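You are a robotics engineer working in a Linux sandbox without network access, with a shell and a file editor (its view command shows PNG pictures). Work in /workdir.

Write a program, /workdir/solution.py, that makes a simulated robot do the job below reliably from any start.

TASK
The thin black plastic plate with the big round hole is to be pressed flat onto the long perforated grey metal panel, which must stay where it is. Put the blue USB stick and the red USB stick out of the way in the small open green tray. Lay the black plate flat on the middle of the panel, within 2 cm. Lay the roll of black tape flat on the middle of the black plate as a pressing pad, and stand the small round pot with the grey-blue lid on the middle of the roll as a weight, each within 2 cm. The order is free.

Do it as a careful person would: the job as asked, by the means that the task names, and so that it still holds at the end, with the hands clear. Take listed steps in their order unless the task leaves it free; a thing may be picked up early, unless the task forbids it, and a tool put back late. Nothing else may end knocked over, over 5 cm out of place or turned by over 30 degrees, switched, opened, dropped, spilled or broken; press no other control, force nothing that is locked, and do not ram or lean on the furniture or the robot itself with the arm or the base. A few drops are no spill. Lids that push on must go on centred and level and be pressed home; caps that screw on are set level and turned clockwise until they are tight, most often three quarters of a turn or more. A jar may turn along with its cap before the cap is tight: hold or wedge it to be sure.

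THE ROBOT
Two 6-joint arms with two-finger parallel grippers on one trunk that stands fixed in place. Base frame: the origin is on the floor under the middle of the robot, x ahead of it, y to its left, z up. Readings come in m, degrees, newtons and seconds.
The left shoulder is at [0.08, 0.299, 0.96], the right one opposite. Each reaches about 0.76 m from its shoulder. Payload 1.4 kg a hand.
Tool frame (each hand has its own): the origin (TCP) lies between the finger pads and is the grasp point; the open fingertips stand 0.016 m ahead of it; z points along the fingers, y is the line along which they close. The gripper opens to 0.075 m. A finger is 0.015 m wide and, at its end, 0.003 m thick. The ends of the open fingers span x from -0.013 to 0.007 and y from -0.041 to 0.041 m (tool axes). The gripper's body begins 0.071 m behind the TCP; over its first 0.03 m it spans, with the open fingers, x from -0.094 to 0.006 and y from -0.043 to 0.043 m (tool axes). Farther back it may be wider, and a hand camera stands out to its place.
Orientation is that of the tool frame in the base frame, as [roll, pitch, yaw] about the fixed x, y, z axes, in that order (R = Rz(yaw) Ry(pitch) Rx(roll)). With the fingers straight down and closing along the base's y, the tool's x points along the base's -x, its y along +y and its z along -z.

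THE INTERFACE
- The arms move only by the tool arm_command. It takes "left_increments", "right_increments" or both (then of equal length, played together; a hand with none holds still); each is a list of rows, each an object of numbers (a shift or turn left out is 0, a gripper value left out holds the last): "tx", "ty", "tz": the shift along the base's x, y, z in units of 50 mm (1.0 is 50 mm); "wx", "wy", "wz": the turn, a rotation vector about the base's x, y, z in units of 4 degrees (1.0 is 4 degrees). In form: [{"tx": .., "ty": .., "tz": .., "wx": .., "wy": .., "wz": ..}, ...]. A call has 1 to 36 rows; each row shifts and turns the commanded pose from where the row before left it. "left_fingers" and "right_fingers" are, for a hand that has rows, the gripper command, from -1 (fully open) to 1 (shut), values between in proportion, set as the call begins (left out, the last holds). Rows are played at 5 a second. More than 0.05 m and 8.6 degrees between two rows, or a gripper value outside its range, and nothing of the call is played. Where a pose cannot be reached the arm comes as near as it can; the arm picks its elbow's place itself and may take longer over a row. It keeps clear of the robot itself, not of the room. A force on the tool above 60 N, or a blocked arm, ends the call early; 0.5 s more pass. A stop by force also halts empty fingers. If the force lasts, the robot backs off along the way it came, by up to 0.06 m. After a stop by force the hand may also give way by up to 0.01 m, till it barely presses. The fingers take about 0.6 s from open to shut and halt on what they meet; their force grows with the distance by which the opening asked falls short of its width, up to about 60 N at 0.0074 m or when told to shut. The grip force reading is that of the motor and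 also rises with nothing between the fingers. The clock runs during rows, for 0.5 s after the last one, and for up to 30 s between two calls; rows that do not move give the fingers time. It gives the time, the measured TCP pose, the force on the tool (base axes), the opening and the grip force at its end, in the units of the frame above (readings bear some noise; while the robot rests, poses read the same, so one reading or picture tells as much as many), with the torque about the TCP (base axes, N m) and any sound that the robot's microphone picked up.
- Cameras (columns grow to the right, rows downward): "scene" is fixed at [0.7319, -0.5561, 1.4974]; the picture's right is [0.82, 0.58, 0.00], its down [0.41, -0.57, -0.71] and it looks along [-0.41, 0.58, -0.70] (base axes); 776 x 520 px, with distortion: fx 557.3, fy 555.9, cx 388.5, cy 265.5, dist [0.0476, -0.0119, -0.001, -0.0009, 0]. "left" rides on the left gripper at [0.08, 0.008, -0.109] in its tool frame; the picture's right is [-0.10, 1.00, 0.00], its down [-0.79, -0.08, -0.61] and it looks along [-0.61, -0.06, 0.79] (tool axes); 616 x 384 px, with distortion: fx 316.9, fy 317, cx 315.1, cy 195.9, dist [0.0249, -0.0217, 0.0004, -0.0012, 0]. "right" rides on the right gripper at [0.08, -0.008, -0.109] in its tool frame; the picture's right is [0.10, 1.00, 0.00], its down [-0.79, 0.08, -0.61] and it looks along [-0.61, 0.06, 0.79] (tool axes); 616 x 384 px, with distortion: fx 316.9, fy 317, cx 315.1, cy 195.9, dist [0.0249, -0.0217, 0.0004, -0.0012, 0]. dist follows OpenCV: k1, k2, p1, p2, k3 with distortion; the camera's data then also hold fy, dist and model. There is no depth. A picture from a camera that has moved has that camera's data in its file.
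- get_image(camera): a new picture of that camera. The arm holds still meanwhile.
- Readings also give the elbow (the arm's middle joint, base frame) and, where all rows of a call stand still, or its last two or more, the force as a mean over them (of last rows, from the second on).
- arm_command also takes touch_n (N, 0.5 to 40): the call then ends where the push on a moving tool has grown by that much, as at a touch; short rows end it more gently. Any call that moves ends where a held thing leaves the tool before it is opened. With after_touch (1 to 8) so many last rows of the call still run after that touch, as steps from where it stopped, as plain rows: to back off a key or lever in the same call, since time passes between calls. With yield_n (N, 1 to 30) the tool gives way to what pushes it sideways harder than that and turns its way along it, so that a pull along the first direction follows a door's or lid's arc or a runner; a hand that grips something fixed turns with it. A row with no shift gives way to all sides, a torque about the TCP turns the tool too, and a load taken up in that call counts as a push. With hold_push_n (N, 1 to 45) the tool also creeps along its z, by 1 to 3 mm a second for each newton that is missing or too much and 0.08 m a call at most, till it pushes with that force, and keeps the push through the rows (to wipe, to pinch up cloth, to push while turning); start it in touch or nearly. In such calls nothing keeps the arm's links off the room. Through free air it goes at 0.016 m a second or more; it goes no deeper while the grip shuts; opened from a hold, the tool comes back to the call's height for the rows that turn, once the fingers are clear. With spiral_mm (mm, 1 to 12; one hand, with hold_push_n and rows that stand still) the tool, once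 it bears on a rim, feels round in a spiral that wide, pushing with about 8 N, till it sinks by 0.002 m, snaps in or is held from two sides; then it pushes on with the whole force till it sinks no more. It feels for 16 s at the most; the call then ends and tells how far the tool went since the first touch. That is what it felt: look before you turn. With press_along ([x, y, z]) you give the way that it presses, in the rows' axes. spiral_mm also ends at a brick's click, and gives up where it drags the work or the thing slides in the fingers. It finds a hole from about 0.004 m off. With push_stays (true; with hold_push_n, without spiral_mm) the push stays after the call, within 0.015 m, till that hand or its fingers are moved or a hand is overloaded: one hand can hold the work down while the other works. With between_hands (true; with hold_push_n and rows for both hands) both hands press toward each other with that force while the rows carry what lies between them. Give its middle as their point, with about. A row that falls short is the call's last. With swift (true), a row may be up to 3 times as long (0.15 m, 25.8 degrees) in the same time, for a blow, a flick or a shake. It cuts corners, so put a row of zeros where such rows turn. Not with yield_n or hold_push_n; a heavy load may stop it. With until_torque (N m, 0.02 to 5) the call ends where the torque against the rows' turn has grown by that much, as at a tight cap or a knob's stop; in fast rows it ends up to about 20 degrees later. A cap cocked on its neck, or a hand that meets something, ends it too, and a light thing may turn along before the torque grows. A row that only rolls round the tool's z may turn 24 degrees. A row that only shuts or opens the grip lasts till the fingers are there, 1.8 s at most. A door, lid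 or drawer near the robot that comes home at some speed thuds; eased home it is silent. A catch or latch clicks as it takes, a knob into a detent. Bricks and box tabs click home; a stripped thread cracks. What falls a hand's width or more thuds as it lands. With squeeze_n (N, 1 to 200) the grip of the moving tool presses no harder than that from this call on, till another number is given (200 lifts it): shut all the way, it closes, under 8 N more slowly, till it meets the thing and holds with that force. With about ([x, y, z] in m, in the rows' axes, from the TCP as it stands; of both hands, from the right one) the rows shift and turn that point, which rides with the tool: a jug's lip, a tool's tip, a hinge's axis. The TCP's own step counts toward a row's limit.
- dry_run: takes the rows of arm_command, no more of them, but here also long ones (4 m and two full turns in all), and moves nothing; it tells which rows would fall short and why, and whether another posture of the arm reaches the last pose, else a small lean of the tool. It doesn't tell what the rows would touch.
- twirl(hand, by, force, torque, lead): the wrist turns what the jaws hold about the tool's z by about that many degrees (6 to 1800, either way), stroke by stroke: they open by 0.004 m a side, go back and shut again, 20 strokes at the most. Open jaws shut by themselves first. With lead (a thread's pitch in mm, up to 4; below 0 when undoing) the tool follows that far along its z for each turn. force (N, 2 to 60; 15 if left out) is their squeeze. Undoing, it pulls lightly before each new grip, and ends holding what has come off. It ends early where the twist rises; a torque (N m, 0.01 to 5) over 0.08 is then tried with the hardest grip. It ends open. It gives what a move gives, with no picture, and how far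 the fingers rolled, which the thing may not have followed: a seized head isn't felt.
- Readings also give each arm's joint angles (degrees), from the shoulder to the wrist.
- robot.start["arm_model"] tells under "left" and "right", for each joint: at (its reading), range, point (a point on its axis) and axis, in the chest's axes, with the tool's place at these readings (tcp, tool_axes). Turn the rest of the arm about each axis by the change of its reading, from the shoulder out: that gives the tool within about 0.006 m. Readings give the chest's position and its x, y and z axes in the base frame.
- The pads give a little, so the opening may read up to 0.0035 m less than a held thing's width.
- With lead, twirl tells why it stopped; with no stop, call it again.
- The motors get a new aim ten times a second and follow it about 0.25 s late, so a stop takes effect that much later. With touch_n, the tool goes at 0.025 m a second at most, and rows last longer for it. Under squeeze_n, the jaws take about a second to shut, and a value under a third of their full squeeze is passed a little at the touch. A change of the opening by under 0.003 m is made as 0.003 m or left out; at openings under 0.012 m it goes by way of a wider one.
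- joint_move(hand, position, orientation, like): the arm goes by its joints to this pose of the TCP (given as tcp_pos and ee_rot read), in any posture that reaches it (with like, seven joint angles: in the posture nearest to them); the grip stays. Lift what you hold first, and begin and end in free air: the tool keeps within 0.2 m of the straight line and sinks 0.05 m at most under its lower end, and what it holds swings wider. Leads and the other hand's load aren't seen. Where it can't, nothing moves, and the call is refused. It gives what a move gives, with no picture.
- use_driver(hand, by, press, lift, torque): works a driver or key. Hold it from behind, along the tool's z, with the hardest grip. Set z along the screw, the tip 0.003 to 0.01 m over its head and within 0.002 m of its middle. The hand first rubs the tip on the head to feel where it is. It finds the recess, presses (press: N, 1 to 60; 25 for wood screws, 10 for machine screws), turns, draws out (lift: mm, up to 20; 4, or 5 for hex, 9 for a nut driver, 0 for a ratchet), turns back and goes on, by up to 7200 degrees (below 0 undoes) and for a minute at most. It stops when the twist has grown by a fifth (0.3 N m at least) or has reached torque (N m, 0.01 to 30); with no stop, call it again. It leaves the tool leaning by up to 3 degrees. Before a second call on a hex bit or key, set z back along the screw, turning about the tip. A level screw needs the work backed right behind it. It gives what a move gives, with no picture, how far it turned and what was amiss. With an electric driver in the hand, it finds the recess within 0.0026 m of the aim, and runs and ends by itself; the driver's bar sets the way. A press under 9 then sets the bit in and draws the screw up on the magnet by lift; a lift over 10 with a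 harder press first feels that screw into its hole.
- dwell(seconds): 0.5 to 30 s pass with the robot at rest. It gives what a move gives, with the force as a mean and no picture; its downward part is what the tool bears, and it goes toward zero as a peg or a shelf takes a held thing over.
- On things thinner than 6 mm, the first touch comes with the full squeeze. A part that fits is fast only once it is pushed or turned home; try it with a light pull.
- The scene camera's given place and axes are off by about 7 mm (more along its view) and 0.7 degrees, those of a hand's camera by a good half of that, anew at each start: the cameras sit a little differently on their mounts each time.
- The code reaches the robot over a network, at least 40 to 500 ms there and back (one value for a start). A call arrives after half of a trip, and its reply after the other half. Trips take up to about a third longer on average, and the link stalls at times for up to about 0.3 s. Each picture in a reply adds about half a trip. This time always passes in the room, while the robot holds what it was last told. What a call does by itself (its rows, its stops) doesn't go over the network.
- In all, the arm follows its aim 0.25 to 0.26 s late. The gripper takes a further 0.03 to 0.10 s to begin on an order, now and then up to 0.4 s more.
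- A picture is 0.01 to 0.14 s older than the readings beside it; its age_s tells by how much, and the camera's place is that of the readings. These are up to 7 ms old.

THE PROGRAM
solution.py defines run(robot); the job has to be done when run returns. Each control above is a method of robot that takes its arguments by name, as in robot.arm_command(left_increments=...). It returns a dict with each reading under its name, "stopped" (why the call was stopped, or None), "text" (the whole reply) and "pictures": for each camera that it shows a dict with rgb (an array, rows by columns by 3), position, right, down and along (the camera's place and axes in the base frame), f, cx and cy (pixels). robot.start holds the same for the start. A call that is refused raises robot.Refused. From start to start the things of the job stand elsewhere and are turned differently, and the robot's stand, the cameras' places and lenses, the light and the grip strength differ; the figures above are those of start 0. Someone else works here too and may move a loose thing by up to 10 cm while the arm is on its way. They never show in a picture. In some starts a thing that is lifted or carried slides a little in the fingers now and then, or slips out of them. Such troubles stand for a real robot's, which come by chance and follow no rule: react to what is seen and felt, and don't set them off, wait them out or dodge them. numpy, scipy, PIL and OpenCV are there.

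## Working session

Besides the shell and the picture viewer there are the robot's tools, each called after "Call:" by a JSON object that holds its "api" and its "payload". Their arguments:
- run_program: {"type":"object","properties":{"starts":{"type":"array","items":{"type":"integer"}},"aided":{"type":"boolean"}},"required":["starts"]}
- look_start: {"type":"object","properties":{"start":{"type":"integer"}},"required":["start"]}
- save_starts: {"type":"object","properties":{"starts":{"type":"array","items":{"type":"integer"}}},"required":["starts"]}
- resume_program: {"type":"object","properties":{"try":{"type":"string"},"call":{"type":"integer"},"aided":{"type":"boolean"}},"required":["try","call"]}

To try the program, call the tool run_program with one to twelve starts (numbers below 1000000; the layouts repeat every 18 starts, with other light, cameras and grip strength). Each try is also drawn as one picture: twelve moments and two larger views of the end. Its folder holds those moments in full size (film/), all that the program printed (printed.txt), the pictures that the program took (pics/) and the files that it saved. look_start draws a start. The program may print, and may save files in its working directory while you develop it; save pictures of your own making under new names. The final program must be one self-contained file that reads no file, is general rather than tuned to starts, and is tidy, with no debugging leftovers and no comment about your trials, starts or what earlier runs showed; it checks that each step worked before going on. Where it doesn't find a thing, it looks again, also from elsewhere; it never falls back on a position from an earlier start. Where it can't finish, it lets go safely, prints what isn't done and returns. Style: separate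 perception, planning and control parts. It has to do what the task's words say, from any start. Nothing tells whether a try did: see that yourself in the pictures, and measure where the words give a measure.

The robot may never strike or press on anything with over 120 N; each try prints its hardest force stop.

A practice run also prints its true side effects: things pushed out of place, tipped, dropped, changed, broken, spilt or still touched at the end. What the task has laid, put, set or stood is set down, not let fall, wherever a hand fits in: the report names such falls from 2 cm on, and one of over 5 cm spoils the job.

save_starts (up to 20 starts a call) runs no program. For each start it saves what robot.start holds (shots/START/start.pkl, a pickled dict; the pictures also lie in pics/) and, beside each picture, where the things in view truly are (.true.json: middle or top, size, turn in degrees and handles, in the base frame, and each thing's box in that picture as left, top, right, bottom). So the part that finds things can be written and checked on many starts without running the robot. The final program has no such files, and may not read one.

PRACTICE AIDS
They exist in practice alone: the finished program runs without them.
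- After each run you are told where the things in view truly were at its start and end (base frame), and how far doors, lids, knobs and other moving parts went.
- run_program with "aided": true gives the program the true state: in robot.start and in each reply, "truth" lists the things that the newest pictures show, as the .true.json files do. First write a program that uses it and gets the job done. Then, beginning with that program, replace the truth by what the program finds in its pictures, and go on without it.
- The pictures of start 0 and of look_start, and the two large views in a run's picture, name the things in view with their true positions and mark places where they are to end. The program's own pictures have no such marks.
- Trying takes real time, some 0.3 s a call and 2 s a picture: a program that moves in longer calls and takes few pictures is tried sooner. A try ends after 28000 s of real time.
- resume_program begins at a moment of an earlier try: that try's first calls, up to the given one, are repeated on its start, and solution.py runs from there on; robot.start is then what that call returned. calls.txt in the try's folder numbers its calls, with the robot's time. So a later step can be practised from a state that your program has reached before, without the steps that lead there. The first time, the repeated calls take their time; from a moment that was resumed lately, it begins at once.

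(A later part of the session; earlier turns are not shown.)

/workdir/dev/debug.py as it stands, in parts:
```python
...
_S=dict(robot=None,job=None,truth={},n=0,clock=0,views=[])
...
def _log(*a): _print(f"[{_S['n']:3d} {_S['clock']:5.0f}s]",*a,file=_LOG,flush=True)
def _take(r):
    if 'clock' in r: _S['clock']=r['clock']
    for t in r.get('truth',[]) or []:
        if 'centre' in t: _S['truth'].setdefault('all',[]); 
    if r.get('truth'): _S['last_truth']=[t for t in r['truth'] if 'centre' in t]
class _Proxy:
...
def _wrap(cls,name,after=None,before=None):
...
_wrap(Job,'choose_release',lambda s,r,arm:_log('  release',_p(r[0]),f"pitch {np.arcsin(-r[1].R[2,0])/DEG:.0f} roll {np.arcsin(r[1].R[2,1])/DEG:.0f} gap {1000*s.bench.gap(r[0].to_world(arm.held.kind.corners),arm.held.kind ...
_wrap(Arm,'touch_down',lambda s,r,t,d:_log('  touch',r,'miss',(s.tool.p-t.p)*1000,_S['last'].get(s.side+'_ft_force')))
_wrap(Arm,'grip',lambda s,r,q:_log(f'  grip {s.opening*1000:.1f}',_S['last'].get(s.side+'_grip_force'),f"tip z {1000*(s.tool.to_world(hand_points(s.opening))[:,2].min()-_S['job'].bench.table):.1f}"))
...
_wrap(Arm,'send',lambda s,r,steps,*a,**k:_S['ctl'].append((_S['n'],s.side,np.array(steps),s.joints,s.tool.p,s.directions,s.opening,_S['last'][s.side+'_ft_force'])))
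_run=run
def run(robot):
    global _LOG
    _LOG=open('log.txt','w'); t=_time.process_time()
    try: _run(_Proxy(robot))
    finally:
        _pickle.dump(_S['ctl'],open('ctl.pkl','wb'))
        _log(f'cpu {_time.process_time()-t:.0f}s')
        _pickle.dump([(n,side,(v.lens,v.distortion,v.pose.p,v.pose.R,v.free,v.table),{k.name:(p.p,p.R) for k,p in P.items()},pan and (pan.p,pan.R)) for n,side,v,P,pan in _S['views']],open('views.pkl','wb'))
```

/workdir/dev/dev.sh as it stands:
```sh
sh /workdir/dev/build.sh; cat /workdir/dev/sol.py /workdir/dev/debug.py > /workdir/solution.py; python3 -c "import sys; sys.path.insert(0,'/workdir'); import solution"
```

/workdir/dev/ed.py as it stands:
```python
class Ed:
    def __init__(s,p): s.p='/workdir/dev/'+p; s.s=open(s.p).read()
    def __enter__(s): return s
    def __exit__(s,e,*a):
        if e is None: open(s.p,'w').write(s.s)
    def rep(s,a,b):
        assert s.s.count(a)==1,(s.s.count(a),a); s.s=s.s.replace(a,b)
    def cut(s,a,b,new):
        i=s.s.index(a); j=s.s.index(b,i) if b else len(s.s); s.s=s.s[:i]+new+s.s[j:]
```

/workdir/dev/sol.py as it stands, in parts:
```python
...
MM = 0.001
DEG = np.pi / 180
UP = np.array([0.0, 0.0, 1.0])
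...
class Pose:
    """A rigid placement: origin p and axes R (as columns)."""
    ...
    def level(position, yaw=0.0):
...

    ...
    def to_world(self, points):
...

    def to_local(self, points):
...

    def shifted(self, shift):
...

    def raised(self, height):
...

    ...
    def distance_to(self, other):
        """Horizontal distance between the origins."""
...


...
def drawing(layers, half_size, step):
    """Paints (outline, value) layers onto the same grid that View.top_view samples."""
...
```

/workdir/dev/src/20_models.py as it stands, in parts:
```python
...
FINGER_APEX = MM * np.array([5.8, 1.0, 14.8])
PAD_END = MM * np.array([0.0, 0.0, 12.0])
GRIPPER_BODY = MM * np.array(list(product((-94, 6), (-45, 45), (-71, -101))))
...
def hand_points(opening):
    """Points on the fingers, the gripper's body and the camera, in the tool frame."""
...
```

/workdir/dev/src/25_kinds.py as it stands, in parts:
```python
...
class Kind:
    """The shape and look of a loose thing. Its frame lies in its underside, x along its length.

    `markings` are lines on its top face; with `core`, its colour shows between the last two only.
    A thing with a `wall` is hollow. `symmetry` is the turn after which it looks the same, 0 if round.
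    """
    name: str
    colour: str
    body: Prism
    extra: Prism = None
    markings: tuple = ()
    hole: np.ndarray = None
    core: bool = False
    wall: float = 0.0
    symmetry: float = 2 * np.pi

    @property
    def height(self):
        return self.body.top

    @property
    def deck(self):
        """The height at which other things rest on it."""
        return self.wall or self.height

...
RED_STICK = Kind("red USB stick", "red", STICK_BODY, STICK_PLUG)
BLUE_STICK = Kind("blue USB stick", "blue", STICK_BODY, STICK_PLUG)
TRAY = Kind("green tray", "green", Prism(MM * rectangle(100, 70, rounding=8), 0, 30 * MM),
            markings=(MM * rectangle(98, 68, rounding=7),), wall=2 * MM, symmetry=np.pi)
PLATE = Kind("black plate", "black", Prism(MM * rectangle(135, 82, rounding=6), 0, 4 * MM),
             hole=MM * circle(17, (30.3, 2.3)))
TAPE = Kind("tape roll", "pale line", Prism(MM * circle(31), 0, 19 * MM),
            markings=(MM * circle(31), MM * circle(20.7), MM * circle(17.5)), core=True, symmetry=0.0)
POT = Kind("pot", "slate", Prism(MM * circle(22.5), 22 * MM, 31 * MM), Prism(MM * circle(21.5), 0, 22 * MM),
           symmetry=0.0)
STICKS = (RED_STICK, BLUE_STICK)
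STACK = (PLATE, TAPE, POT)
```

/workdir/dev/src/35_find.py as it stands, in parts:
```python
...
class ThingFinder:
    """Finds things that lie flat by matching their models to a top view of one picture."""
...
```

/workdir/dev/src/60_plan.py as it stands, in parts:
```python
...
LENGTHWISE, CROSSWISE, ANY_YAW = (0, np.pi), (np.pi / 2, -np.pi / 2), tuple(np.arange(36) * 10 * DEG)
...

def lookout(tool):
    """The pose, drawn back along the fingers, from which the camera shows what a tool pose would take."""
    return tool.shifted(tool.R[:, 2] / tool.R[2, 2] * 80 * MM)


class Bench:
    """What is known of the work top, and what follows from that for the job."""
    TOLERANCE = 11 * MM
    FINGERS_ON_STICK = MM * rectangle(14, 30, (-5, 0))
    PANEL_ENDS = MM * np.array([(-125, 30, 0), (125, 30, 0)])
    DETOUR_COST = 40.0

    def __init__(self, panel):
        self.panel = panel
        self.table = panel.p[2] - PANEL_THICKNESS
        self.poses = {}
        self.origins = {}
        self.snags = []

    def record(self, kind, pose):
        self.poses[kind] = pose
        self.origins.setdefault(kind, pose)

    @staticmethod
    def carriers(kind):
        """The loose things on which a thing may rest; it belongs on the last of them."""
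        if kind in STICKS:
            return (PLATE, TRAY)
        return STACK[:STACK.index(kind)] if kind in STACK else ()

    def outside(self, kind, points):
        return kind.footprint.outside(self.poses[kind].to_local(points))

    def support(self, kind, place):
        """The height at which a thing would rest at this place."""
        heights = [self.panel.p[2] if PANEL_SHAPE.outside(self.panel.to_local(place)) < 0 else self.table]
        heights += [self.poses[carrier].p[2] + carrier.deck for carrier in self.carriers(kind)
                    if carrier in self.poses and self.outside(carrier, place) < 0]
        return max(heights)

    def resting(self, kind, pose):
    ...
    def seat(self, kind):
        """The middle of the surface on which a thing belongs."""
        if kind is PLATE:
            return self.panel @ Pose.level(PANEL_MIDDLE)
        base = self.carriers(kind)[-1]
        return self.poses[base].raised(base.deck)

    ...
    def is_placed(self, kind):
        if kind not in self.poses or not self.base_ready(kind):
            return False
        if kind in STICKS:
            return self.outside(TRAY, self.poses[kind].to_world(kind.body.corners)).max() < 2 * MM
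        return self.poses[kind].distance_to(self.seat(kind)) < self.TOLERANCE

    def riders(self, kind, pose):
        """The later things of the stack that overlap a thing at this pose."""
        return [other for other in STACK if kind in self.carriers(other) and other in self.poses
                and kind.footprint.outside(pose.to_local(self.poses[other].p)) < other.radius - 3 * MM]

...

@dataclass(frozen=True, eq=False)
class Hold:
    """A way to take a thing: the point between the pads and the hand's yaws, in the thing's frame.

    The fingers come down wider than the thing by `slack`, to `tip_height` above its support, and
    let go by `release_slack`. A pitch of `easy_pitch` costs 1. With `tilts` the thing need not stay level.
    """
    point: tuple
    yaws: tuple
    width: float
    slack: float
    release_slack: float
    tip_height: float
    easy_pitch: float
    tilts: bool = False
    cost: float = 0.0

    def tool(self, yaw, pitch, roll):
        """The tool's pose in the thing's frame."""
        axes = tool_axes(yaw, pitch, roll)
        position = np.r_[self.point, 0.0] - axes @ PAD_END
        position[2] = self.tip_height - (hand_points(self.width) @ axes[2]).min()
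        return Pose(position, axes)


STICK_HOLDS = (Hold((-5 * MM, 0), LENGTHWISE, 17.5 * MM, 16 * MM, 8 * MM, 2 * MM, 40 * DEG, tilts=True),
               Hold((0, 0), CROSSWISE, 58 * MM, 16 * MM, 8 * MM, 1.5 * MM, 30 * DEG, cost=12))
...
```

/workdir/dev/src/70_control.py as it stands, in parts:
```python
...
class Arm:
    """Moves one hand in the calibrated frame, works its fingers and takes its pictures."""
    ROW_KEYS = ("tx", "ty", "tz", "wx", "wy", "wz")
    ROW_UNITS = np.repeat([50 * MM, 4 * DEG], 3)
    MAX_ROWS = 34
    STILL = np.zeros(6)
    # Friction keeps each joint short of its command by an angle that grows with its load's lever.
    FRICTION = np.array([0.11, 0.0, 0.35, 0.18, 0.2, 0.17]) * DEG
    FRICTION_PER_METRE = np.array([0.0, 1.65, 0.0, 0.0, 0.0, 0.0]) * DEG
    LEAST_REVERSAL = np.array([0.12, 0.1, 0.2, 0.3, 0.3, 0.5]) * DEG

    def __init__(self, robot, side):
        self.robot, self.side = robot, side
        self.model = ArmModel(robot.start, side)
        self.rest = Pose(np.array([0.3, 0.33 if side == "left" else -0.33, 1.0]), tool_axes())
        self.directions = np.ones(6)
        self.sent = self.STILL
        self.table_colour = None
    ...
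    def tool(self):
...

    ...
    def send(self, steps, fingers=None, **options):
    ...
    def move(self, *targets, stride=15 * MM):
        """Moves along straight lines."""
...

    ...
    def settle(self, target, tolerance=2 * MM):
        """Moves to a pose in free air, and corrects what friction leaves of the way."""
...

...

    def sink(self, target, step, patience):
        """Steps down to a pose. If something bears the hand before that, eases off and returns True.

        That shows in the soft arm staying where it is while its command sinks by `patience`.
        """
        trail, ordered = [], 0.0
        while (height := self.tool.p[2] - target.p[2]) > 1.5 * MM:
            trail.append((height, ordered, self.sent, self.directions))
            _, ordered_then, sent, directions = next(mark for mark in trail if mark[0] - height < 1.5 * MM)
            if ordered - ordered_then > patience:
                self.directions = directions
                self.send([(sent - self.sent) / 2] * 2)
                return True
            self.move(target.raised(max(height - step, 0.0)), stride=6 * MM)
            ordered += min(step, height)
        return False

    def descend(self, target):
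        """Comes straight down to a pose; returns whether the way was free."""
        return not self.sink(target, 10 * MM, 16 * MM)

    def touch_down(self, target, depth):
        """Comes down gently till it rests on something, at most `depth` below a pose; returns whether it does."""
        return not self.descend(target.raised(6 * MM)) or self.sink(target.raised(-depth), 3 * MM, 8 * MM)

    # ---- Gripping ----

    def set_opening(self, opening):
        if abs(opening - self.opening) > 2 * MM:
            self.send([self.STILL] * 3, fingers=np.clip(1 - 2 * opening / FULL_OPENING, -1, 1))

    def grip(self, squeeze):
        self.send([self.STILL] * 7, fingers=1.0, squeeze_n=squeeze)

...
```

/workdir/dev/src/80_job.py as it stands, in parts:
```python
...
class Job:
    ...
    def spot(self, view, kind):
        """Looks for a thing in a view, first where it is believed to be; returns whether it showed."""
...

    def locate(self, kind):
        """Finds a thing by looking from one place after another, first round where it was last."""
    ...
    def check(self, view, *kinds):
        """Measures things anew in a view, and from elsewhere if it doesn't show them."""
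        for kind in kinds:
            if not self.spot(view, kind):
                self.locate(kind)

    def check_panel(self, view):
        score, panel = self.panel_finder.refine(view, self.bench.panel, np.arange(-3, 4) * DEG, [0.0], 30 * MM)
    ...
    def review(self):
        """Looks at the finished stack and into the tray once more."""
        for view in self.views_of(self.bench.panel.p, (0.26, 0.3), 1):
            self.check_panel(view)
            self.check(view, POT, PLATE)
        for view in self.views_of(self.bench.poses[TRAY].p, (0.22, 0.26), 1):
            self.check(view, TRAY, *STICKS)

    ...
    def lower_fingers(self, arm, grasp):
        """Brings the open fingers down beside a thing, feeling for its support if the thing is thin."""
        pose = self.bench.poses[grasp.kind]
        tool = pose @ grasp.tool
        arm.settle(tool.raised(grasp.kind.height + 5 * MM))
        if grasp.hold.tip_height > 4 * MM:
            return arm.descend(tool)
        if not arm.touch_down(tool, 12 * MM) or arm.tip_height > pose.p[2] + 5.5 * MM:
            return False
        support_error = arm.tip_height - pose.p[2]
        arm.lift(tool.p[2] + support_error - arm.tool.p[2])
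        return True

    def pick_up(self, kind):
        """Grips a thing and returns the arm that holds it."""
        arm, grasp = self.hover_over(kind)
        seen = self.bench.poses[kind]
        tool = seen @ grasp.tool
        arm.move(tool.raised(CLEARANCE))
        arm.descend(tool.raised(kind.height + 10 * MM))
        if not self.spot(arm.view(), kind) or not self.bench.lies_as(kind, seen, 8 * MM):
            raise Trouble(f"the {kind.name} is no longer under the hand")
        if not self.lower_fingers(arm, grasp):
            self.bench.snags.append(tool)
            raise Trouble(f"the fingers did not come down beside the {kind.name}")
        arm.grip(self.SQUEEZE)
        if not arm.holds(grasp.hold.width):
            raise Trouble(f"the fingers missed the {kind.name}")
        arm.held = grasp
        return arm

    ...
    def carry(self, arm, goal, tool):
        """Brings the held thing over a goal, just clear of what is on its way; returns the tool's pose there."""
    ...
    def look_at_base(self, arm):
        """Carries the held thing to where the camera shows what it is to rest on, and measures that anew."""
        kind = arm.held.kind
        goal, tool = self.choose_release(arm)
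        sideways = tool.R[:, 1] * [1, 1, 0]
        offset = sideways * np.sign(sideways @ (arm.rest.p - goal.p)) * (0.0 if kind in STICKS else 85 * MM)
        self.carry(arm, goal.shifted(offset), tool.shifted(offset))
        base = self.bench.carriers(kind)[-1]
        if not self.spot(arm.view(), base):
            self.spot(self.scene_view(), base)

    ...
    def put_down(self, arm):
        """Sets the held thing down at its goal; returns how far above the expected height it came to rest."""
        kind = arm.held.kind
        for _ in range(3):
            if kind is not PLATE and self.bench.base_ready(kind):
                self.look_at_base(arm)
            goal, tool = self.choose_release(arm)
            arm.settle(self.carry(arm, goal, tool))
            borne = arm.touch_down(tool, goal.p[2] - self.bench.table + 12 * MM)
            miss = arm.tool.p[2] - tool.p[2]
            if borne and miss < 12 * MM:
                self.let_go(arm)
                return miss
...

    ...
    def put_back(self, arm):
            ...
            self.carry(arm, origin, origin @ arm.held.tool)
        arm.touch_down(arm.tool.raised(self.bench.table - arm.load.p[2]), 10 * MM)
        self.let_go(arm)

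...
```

View /tmp/a.png

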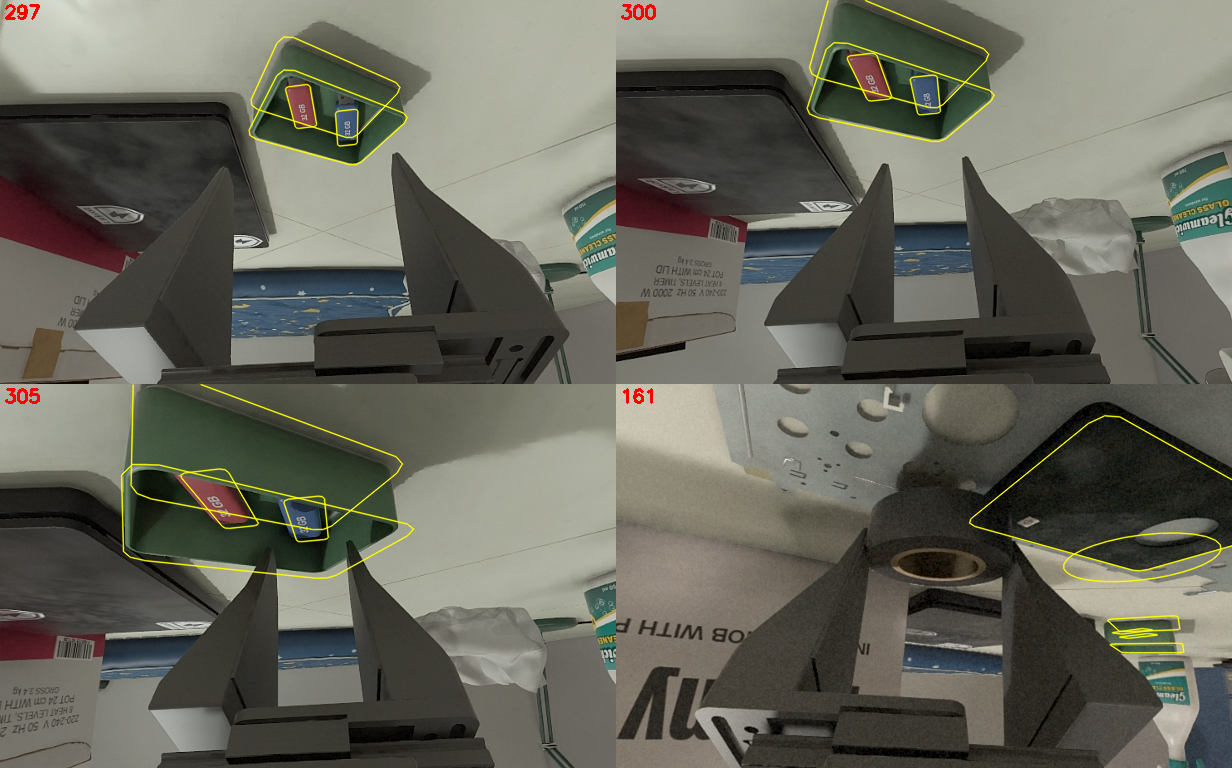

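```bash
cd /workdir/dev; python3 - <<'EOF'
from ed import Ed
with Ed('src/70_control.py') as e:
    e.rep('[0.11, 0.0, 0.35, 0.18, 0.2, 0.17]','[0.11, 0.0, 0.22, 0.16, 0.17, 0.17]')
    e.rep('[0.12, 0.1, 0.2, 0.3, 0.3, 0.5]','[0.12, 0.1, 0.35, 0.35, 0.3, 0.5]')
    e.cut('    def sink(self','    # ---- Gripping','''    def lower(self, target, depth=0.0):
        """Comes straight down to a pose and, gently, by up to `depth` beyond; returns whether something bore it.

        That shows in the soft arm staying where it is while its command sinks, which is then taken back.
        """
        trail, ordered, follows = [], 0.0, True
        while (height := self.tool.p[2] - target.p[2]) + depth > 2 * MM:
            trail.append((height, ordered, self.sent, self.directions))
            _, ordered_then, sent, directions = next(mark for mark in trail if mark[0] - height < 1.7 * MM)
            if ordered - ordered_then > (8 * MM if depth and height < 12 * MM else 14 * MM):
                self.directions = directions
                self.send([(sent - self.sent) / 2] * 2)
                return True
            feeling = depth > 0 and height < 9 * MM
            step = 3 * MM if feeling else np.clip(height - (6 * MM if depth else 0.0), 3 * MM, 10 * MM)
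            self.move(target.raised(height - step) if follows and not feeling else self.tool.raised(-step),
                      stride=6 * MM)
            ordered += step
            follows = self.tool.p[2] - target.p[2] < height - step / 2
        return False

''')
with Ed('src/80_job.py') as e:
    e.rep('return arm.descend(tool)','return not arm.lower(tool)')
    e.rep('not arm.touch_down(tool, 12 * MM)','not arm.lower(tool, 12 * MM)')
    e.rep('arm.descend(tool.raised(kind.height + 10 * MM))','arm.lower(tool.raised(kind.height + 10 * MM))')
    e.rep('borne = arm.touch_down(','borne = arm.lower(')
    e.rep('        arm.touch_down(arm.tool','        arm.lower(arm.tool')
    e.rep('self.check(view, POT, PLATE)','self.check(view, PLATE, POT)')
    e.rep('''            if not self.spot(view, kind):
                self.locate(kind)

    def check_panel''','''            if not self.spot(view, kind) and not self.spotter.shows_in_tray(view, kind):
                self.locate(kind)

    def check_panel''')
with Ed('src/35_find.py') as e:
    e.s+='''
    def shows_in_tray(self, view, kind):
        """Whether the tray's opening shows the colour of a stick that is believed to lie in it, partly hidden."""
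        if kind not in STICKS or not self.bench.is_placed(kind):
            return False
        cue, _ = ThingFinder(view).cue(kind, self.bench.poses[TRAY].raised(TRAY.height), TRAY.radius, MM)
        square_mm = (cue * drawing([(TRAY.body.outline, 1)], TRAY.radius, MM) > 0.6).sum()
        return square_mm > 60
'''
with Ed('src/25_kinds.py') as e:
    e.rep('A thing with a `wall` is hollow.','A hollow thing has a `wall` and a `floor`.')
    e.rep(' `symmetry` is the turn','\n    `symmetry` is the turn')
    e.rep('    wall: float = 0.0\n','    wall: float = 0.0\n    floor: float = 0.0\n')
    e.rep('return self.wall or self.height','return self.floor or self.height')
    e.rep('wall=2 * MM,','wall=2 * MM, floor=4 * MM,')
with Ed('src/20_models.py') as e:
    e.rep('PAD_END = MM * np.array([0.0, 0.0, 12.0])','PAD_MIDLINE = MM * np.array([(0.0, 0.0, 15.5), (-12.0, 0.0, -16.0)])')
with Ed('src/60_plan.py') as e:
    e.rep('    TOLERANCE = 11 * MM\n','    TOLERANCE, TOLERANCE_WHEN_COVERED = 11 * MM, 14 * MM\n')
    e.rep('''        self.poses[kind] = pose
        self.origins''','''        """Notes where a thing is; what has been placed on it goes along."""
        if kind in self.poses:
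            for rider in [other for other in self.poses if kind in self.bases(other) and self.is_placed(other)]:
                self.poses[rider] = self.poses[rider].shifted(pose.p - self.poses[kind].p)
        self.poses[kind] = pose
        self.origins''')
    e.cut('    @staticmethod\n    def carriers','    def outside','''    @staticmethod
    def bases(kind):
        """The loose things that lie under a thing when it is in its place, from the lowest up."""
        return (TRAY,) if kind in STICKS else STACK[:STACK.index(kind)] if kind in STACK else ()

    def carriers(self, kind):
        """The loose things on which a thing may be found."""
        return (PLATE, TRAY) if kind in STICKS else self.bases(kind)

''')
    e.s=e.s.replace('self.carriers(kind)[-1]','self.bases(kind)[-1]').replace('kind in self.carriers(other)','kind in self.bases(other)')
    e.cut('''            return self.outside(TRAY, self.poses''','    def riders','''            return self.outside(TRAY, self.poses[kind].p) < -4 * MM
        tolerance = self.TOLERANCE_WHEN_COVERED if self.riders(kind, self.poses[kind]) else self.TOLERANCE
        return self.poses[kind].distance_to(self.seat(kind)) < tolerance

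''')
    e.rep('''        position = np.r_[self.point, 0.0] - axes @ PAD_END
        position[2] = self.tip_height - (hand_points(self.width) @ axes[2]).min()
        return Pose(position, axes)''','''        height = self.tip_height - (hand_points(self.width) @ axes[2]).min()
        tip, heel = PAD_MIDLINE @ axes.T
        contact = tip + (heel - tip) * max((self.point[2] - height - tip[2]) / (heel - tip)[2], 0.1)
        return Pose(np.r_[(self.point - contact)[:2], height], axes)''')
    e.cut('STICK_HOLDS = (','@dataclass(frozen=True, eq=False)\nclass Grasp','''STICK_HOLD = Hold(MM * np.array([-5, 0, 5]), LENGTHWISE, width=17.5 * MM, slack=16 * MM, release_slack=8 * MM,
                  tip_height=1.8 * MM, easy_pitch=40 * DEG, tilts=True)
STICK_END_HOLD = replace(STICK_HOLD, point=UP * 5 * MM, yaws=CROSSWISE, width=58 * MM, tilts=False, cost=12)
PLATE_HOLD = Hold(MM * np.array([57.4, 2.3, 2]), CROSSWISE, width=20.5 * MM, slack=18 * MM, release_slack=11 * MM,
                  tip_height=0.0, easy_pitch=15 * DEG)
HOLDS = {
    RED_STICK: (STICK_HOLD, STICK_END_HOLD),
    BLUE_STICK: (STICK_HOLD, STICK_END_HOLD),
    PLATE: (PLATE_HOLD,
            replace(PLATE_HOLD, point=MM * np.array([30.3, 30.2, 2]), yaws=LENGTHWISE, width=22 * MM, cost=6),
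            replace(PLATE_HOLD, point=MM * np.array([30.3, -27.8, 2]), yaws=LENGTHWISE, width=26.5 * MM, cost=6)),
    TAPE: (Hold(UP * 13 * MM, ANY_YAW, width=62 * MM, slack=13 * MM, release_slack=13 * MM,
                tip_height=5 * MM, easy_pitch=60 * DEG),),
    POT: (Hold(UP * 24 * MM, ANY_YAW, width=45 * MM, slack=24 * MM, release_slack=24 * MM,
               tip_height=7 * MM, easy_pitch=60 * DEG),),
}


''')
    e.rep('    point: tuple\n','    point: np.ndarray\n')
    e.rep('''def lookout(tool):''','''def short_of(tool):
    """Where to aim so that pitched fingers, which creep forward as the wrist takes up a push, end at a pose."""
    return tool.shifted(tool.R[:, 2] * [-5 * MM, -5 * MM, 0.0])


def lookout(tool):''')
with Ed('src/80_job.py') as e:
    e.s=e.s.replace('self.bench.carriers(kind)[-1]','self.bench.bases(kind)[-1]')
    e.rep('''            arm.settle(self.carry(arm, goal, tool))
            borne = arm.lower(tool,''','''            arm.settle(self.carry(arm, goal, short_of(tool)))
            borne = arm.lower(short_of(tool),''')
with Ed('debug.py') as e:
    e.rep("_wrap(Arm,'touch_down',lambda s,r,t,d:_log(","_wrap(Arm,'lower',lambda s,r,t,d=0:(d or r) and _log(")
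    e.rep("_run=run","""def _result():
    R=[]
    for a,b in ((PLATE,None),(TAPE,PLATE),(POT,TAPE)):
        try:
            A=_S['seen'][a.name][0]; B=_S['seen'][b.name if b else 'panel'][0]
            R.append(f"{a.name} {(A.p-B.p)*1000}"+('' if b else f" mark {1000*np.linalg.norm((A.p-B.to_world([-.009,-.006,0]))[:2]):.0f}"))
        except KeyError: R.append(f'{a.name} ?')
    try: R.append('sticks '+' '.join(str(_S['seen']['green tray'][0].to_local(p.p)*1000) for p in _S['seen']['stick'])+f" panel moved {1000*_S['seen']['panel'][0].distance_to(_S['panel0']):.0f}")
    except KeyError: pass
    _log('RESULT',' | '.join(R))
_S['seen']={}
_run=run""")
    e.rep("    if r.get('truth'): _S","""    for name,key in {'usb stick':'stick','green sorting tray':'green tray','black fan cover':'black plate','insulating tape':'tape roll','thermal paste pot':'pot','keyboard backing plate':'panel'}.items():
        T=[Pose.level(t['centre'],t.get('yaw',0)*DEG) for t in r.get('truth',[]) or [] if t['name']==name and 'centre' in t]
        if T: _S['seen'][key]=T
    if r.get('truth'): _S""")
    e.rep("        _log(f'cpu","        _result()\n        _log(f'cpu")
EOF
sh dev.sh
```

```text
(no output)
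```

Call:
{"api": "run_program", "payload": {"starts": [8,9,10,11,14,15], "aided": true}}

```text
start 8: the program ran to its end; ended at 385 s after 232 calls; force stops 0; side effects: none; picture: runs/013_start8/film.png
truly, at the start (base frame, m): usb stick middle [0.564, 0.195, 0.72], turned 93.0 degrees; green sorting tray top [0.649, 0.48, 0.715], turned 154.0 degrees; usb stick middle [0.472, 0.231, 0.72], turned 93.0 degrees; black fan cover middle [0.462, 0.42, 0.715], turned 93.0 degrees; keyboard backing plate middle [0.502, 0.081, 0.714], turned 93.0 degrees; insulating tape middle [0.474, -0.169, 0.723], turned 68.0 degrees; thermal paste pot middle [0.525, -0.288, 0.726], turned 93.0 degrees; broken white clip middle [0.501, -0.043, 0.717], turned 103.0 degrees; paste spreader middle [0.449, 0.52, 0.716], turned 168.0 degrees; black brush middle [0.445, 0.63, 0.72], turned 175.0 degrees; green sorting tray middle [0.649, 0.48, 0.728], turned 154.0 degrees; paste pot lid middle [0.525, -0.288, 0.74], turned 93.0 degrees
truly, at the end (base frame, m): usb stick middle [0.646, 0.472, 0.722], turned 177.0 degrees; green sorting tray top [0.643, 0.48, 0.715], turned 155.0 degrees; usb stick middle [0.635, 0.503, 0.722], turned -8.0 degrees; black fan cover middle [0.507, 0.077, 0.717], turned 93.0 degrees; keyboard backing plate middle [0.502, 0.081, 0.714], turned 93.0 degrees; insulating tape middle [0.506, 0.077, 0.729], turned 157.0 degrees; thermal paste pot middle [0.506, 0.08, 0.751], turned 142.0 degrees; paste spreader middle [0.449, 0.52, 0.716], turned 168.0 degrees; paste pot lid middle [0.506, 0.08, 0.765], turned 142.0 degrees; white connector middle [0.737, -0.259, 0.911], turned 168.0 degrees; black brush middle [0.445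, 0.63, 0.72], turned 175.0 degrees
truly, parts that move: laptop lid turns from 0 (shut) to 125 (open) degrees: -0 at the start, -0 to -0 on the way, -0 at the end; top middle drawer unit drawer slides from 0 (shut) to 455 (open) mm: 0 at the start, 0 to 0 on the way, 0 at the end; alcohol spray trigger turns from 0 (shut) to 20 (open) degrees: -0 at the start, -0 to -0 on the way, -0 at the end; spray bottle trigger turns from 0 (shut) to 20 (open) degrees: -0 at the start, -0 to -0 on the way, -0 at the end
The red USB stick is in its place.
The blue USB stick is in its place.
The black plate is in its place.
A step failed: the right arm was stopped: stopped in row 10 (right hand): the held thing left the tool; the commanded pose is now the measured one.
The tape roll is in its place.
The pot is in its place.
The job is done.

start 9: the program ran to its end; ended at 492 s after 251 calls; force stops 0; side effects: none; picture: runs/013_start9/film.png
truly, at the start (base frame, m): usb stick middle [0.571, 0.084, 0.725], turned 88.0 degrees; green sorting tray top [0.652, 0.349, 0.721], turned 22.0 degrees; usb stick middle [0.482, 0.128, 0.726], turned 87.0 degrees; black fan cover middle [0.475, 0.287, 0.721], turned 87.0 degrees; keyboard backing plate middle [0.498, -0.023, 0.72], turned 87.0 degrees; insulating tape middle [0.538, -0.294, 0.729], turned 157.0 degrees; thermal paste pot middle [0.489, -0.393, 0.732], turned 87.0 degrees; broken white clip middle [0.487, -0.147, 0.723], turned 98.0 degrees; paste spreader middle [0.485, 0.418, 0.722], turned 162.0 degrees; paste pot lid middle [0.489, -0.393, 0.746], turned 87.0 degrees; green sorting tray middle [0.652, 0.349, 0.734], turned 22.0 degrees; black brush middle [0.491, 0.528, 0.726],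 turned 169.0 degrees
truly, at the end (base frame, m): usb stick middle [0.652, 0.366, 0.731], turned -159.0 degrees; green sorting tray top [0.65, 0.351, 0.721], turned 23.0 degrees; usb stick middle [0.64, 0.34, 0.728], turned -3.0 degrees; black fan cover middle [0.501, -0.024, 0.723], turned 88.0 degrees; keyboard backing plate middle [0.5, -0.024, 0.72], turned 87.0 degrees; insulating tape middle [0.51, -0.019, 0.735], turned 164.0 degrees; thermal paste pot middle [0.513, -0.017, 0.757], turned 99.0 degrees; paste spreader middle [0.485, 0.418, 0.722], turned 162.0 degrees; black brush middle [0.491, 0.528, 0.726], turned 169.0 degrees; paste pot lid middle [0.513, -0.017, 0.771], turned 99.0 degrees; green sorting tray middle [0.65, 0.351, 0.734], turned 23.0 degrees; white connector middle [0.74, -0.385, 0.917], turned 166.0 degrees
truly, parts that move: laptop lid turns from 0 (shut) to 125 (open) degrees: -0 at the start, -0 to -0 on the way, -0 at the end; top middle drawer unit drawer slides from 0 (shut) to 455 (open) mm: 0 at the start, 0 to 0 on the way, 0 at the end; alcohol spray trigger turns from 0 (shut) to 20 (open) degrees: -0 at the start, -0 to -0 on the way, -0 at the end; spray bottle trigger turns from 0 (shut) to 20 (open) degrees: -0 at the start, -0 to -0 on the way, -0 at the end; bench scale tare button slides from 0 (shut) to 2 (open) mm: -0 at the start, -0 to -0 on the way, -0 at the end; middle middle drawer unit drawer slides from 0 (shut) to 455 (open) mm: 0 at the start, 0 to 0 on the way, 0 at the end
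The red USB stick is in its place.
The blue USB stick is in its place.
A step failed: the black plate is no longer under the hand.
The black plate is in its place.
The tape roll is in its place.
The pot is not yet in its place.
The pot is in its place.
The job is done.

start 10: the program ran to its end; ended at 418 s after 206 calls; force stops 0; side effects: none; picture: runs/013_start10/film.png
truly, at the start (base frame, m): usb stick middle [0.511, 0.194, 0.73], turned 96.0 degrees; green sorting tray top [0.522, 0.382, 0.725], turned -5.0 degrees; usb stick middle [0.416, 0.224, 0.73], turned 96.0 degrees; black fan cover middle [0.344, 0.396, 0.725], turned 96.0 degrees; keyboard backing plate middle [0.455, 0.077, 0.724], turned 96.0 degrees; insulating tape middle [0.408, -0.154, 0.733], turned 15.0 degrees; thermal paste pot middle [0.5, -0.29, 0.736], turned 96.0 degrees; broken white clip middle [0.462, -0.047, 0.727], turned 106.0 degrees; green sorting tray middle [0.522, 0.382, 0.738], turned -5.0 degrees; paste spreader middle [0.376, 0.512, 0.726], turned 171.0 degrees; paste pot lid middle [0.5, -0.29, 0.75], turned 96.0 degrees
truly, at the end (base frame, m): usb stick middle [0.54, 0.377, 0.732], turned -154.0 degrees; green sorting tray top [0.523, 0.382, 0.725], turned -5.0 degrees; usb stick middle [0.502, 0.383, 0.732], turned -134.0 degrees; black fan cover middle [0.456, 0.074, 0.727], turned 96.0 degrees; keyboard backing plate middle [0.455, 0.077, 0.724], turned 96.0 degrees; insulating tape middle [0.459, 0.082, 0.739], turned 31.0 degrees; thermal paste pot middle [0.461, 0.087, 0.761], turned 125.0 degrees; paste spreader middle [0.376, 0.512, 0.726], turned 171.0 degrees; green sorting tray middle [0.523, 0.382, 0.738],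 turned -5.0 degrees; paste pot lid middle [0.461, 0.087, 0.775], turned 125.0 degrees; black brush middle [0.366, 0.621, 0.73], turned 178.0 degrees; alcohol spray trigger middle [0.542, 0.65, 0.904], turned to -0.0 degrees (shut 0.0, open 20.0)
truly, parts that move: laptop lid turns from 0 (shut) to 125 (open) degrees: -0 at the start, -0 to -0 on the way, -0 at the end; top middle drawer unit drawer slides from 0 (shut) to 455 (open) mm: 0 at the start, 0 to 0 on the way, 0 at the end; alcohol spray trigger turns from 0 (shut) to 20 (open) degrees: -0 at the start, -0 to -0 on the way, -0 at the end; bench scale tare button slides from 0 (shut) to 2 (open) mm: -0 at the start, -0 to -0 on the way, -0 at the end
The red USB stick is in its place.
The blue USB stick is in its place.
The black plate is in its place.
The tape roll is in its place.
The pot is in its place.
The job is done.

start 11: the program ran to its end; ended at 361 s after 211 calls; force stops 0; side effects: none; picture: runs/013_start11/film.png
truly, at the start (base frame, m): usb stick middle [0.497, 0.231, 0.732], turned 94.0 degrees; green sorting tray top [0.529, 0.42, 0.727], turned -173.0 degrees; usb stick middle [0.404, 0.265, 0.732], turned 94.0 degrees; black fan cover middle [0.321, 0.402, 0.728], turned 94.0 degrees; keyboard backing plate middle [0.438, 0.117, 0.727], turned 94.0 degrees; insulating tape middle [0.478, -0.127, 0.735], turned -133.0 degrees; thermal paste pot middle [0.47, -0.252, 0.739], turned 94.0 degrees; broken white clip middle [0.441, -0.008, 0.729], turned 104.0 degrees; paste pot lid middle [0.47, -0.252, 0.752], turned 94.0 degrees; green sorting tray middle [0.529, 0.42, 0.741], turned -173.0 degrees; paste spreader middle [0.374, 0.554, 0.729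], turned 169.0 degrees
truly, at the end (base frame, m): usb stick middle [0.546, 0.414, 0.734], turned -131.0 degrees; green sorting tray top [0.529, 0.42, 0.727], turned -173.0 degrees; usb stick middle [0.518, 0.419, 0.734], turned -123.0 degrees; black fan cover middle [0.449, 0.112, 0.73], turned 95.0 degrees; keyboard backing plate middle [0.441, 0.116, 0.727], turned 93.0 degrees; insulating tape middle [0.45, 0.119, 0.741], turned -99.0 degrees; thermal paste pot middle [0.453, 0.125, 0.764], turned 133.0 degrees; paste pot lid middle [0.453, 0.125, 0.777], turned 133.0 degrees; paste spreader middle [0.374, 0.554, 0.729], turned 169.0 degrees; green sorting tray middle [0.529, 0.42, 0.741], turned -173.0 degrees; white connector middle [0.686, -0.223, 0.924], turned 168.0 degrees; black brush middle [0.367, 0.663, 0.733], turned 176.0 degrees; power jack lead middle [0.733, -0.292, 0.922]; power jack middle [0.732, -0.379, 0.906], turned 100.0 degrees
truly, parts that move: laptop lid turns from 0 (shut) to 125 (open) degrees: -0 at the start, -0 to -0 on the way, -0 at the end; top middle drawer unit drawer slides from 0 (shut) to 455 (open) mm: 0 at the start, 0 to 0 on the way, 0 at the end; alcohol spray trigger turns from 0 (shut) to 20 (open) degrees: -0 at the start, -0 to -0 on the way, -0 at the end; bench scale tare button slides from 0 (shut) to 2 (open) mm: -0 at the start, -0 to -0 on the way, -0 at the end
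The red USB stick is in its place.
The blue USB stick is in its place.
A step failed: the black plate is no longer under the hand.
The black plate is in its place.
The tape roll is in its place.
The pot is in its place.
The job is done.

start 14: the program ran to its end; ended at 398 s after 216 calls; force stops 0; side effects: none; picture: runs/013_start14/film.png
truly, at the start (base frame, m): usb stick middle [0.509, 0.22, 0.729], turned 92.0 degrees; green sorting tray top [0.582, 0.376, 0.724], turned 8.0 degrees; usb stick middle [0.416, 0.256, 0.73], turned 92.0 degrees; black fan cover middle [0.341, 0.41, 0.725], turned 92.0 degrees; keyboard backing plate middle [0.446, 0.107, 0.724], turned 92.0 degrees; insulating tape middle [0.51, -0.159, 0.733], turned 37.0 degrees; thermal paste pot middle [0.467, -0.262, 0.736], turned 92.0 degrees; broken white clip middle [0.445, -0.017, 0.727], turned 103.0 degrees; paste spreader middle [0.394, 0.546, 0.726], turned 167.0 degrees; green sorting tray middle [0.582, 0.376, 0.738], turned 8.0 degrees; paste pot lid middle [0.467, -0.262, 0.75], turned 92.0 degrees; black brush middle [0.391, 0.655, 0.73], turned 174.0 degrees; alcohol spray trigger middle [0.569, 0.673, 0.903], turned to -0.0 degrees (shut 0.0, open 20.0); alcohol spray middle [0.599, 0.674, 0.835], turned 2.0 degrees
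truly, at the end (base frame, m): usb stick middle [0.597, 0.375, 0.732], turned -143.0 degrees; green sorting tray top [0.583, 0.377, 0.724], turned 8.0 degrees; usb stick middle [0.563, 0.374, 0.732], turned -122.0 degrees; black fan cover middle [0.454, 0.105, 0.727], turned 92.0 degrees; keyboard backing plate middle [0.446, 0.107, 0.724], turned 92.0 degrees; insulating tape middle [0.456, 0.109, 0.739], turned 49.0 degrees; thermal paste pot middle [0.454, 0.111, 0.761], turned 131.0 degrees; paste pot lid middle [0.454, 0.111, 0.775], turned 131.0 degrees; paste spreader middle [0.394, 0.546, 0.726], turned 167.0 degrees; green sorting tray middle [0.583, 0.377, 0.738], turned 8.0 degrees; black brush middle [0.391, 0.655, 0.73], turned 174.0 degrees
truly, parts that move: alcohol spray trigger turns from 0 (shut) to 20 (open) degrees: -0 at the start, -0 to -0 on the way, -0 at the end; laptop lid turns from 0 (shut) to 125 (open) degrees: -0 at the start, -0 to -0 on the way, -0 at the end; top middle drawer unit drawer slides from 0 (shut) to 455 (open) mm: 0 at the start, 0 to 0 on the way, 0 at the end; bench scale tare button slides from 0 (shut) to 2 (open) mm: -0 at the start, -0 to -0 on the way, -0 at the end; middle middle drawer unit drawer slides from 0 (shut) to 455 (open) mm: 0 at the start, 0 to 0 on the way, 0 at the end
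The red USB stick is in its place.
A step failed: the blue USB stick is no longer under the hand.
The blue USB stick is in its place.
The black plate is in its place.
The tape roll is in its place.
The pot is in its place.
The job is done.

start 15: the program ran to its end; ended at 383 s after 232 calls; force stops 0; side effects: none; picture: runs/013_start15/film.png
truly, at the start (base frame, m): usb stick middle [0.5, 0.143, 0.718], turned 93.0 degrees; green sorting tray top [0.546, 0.359, 0.713], turned 41.0 degrees; usb stick middle [0.407, 0.178, 0.718], turned 93.0 degrees; black fan cover middle [0.352, 0.351, 0.714], turned 93.0 degrees; keyboard backing plate middle [0.438, 0.029, 0.713], turned 93.0 degrees; insulating tape middle [0.534, -0.225, 0.721], turned -65.0 degrees; thermal paste pot middle [0.465, -0.339, 0.725], turned 93.0 degrees; paste spreader middle [0.382, 0.467, 0.715], turned 168.0 degrees; green sorting tray middle [0.546, 0.359, 0.727], turned 41.0 degrees; paste pot lid middle [0.465, -0.339, 0.738], turned 93.0 degrees; alcohol spray trigger middle [0.554, 0.597, 0.892], turned to -0.0 degrees (shut 0.0, open 20.0)
truly, at the end (base frame, m): usb stick middle [0.551, 0.373, 0.72], turned -170.0 degrees; green sorting tray top [0.546, 0.359, 0.713], turned 41.0 degrees; usb stick middle [0.529, 0.349, 0.72], turned 171.0 degrees; black fan cover middle [0.443, 0.026, 0.716], turned 93.0 degrees; keyboard backing plate middle [0.438, 0.029, 0.713], turned 93.0 degrees; insulating tape middle [0.451, 0.033, 0.727], turned -53.0 degrees; thermal paste pot middle [0.447, 0.031, 0.75], turned 113.0 degrees; paste spreader middle [0.382, 0.467, 0.715], turned 168.0 degrees; green sorting tray middle [0.546, 0.359, 0.727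], turned 41.0 degrees; black brush middle [0.377, 0.577, 0.719], turned 175.0 degrees; paste pot lid middle [0.447, 0.031, 0.763], turned 113.0 degrees
truly, parts that move: alcohol spray trigger turns from 0 (shut) to 20 (open) degrees: -0 at the start, -0 to -0 on the way, -0 at the end; laptop lid turns from 0 (shut) to 125 (open) degrees: -0 at the start, -0 to -0 on the way, -0 at the end; top middle drawer unit drawer slides from 0 (shut) to 455 (open) mm: 0 at the start, 0 to 0 on the way, 0 at the end; spray bottle trigger turns from 0 (shut) to 20 (open) degrees: -0 at the start, -0 to -0 on the way, -0 at the end
The red USB stick is in its place.
The blue USB stick is in its place.
The black plate is in its place.
The tape roll is in its place.
The pot is not yet in its place.
The pot is in its place.
The job is done.
```

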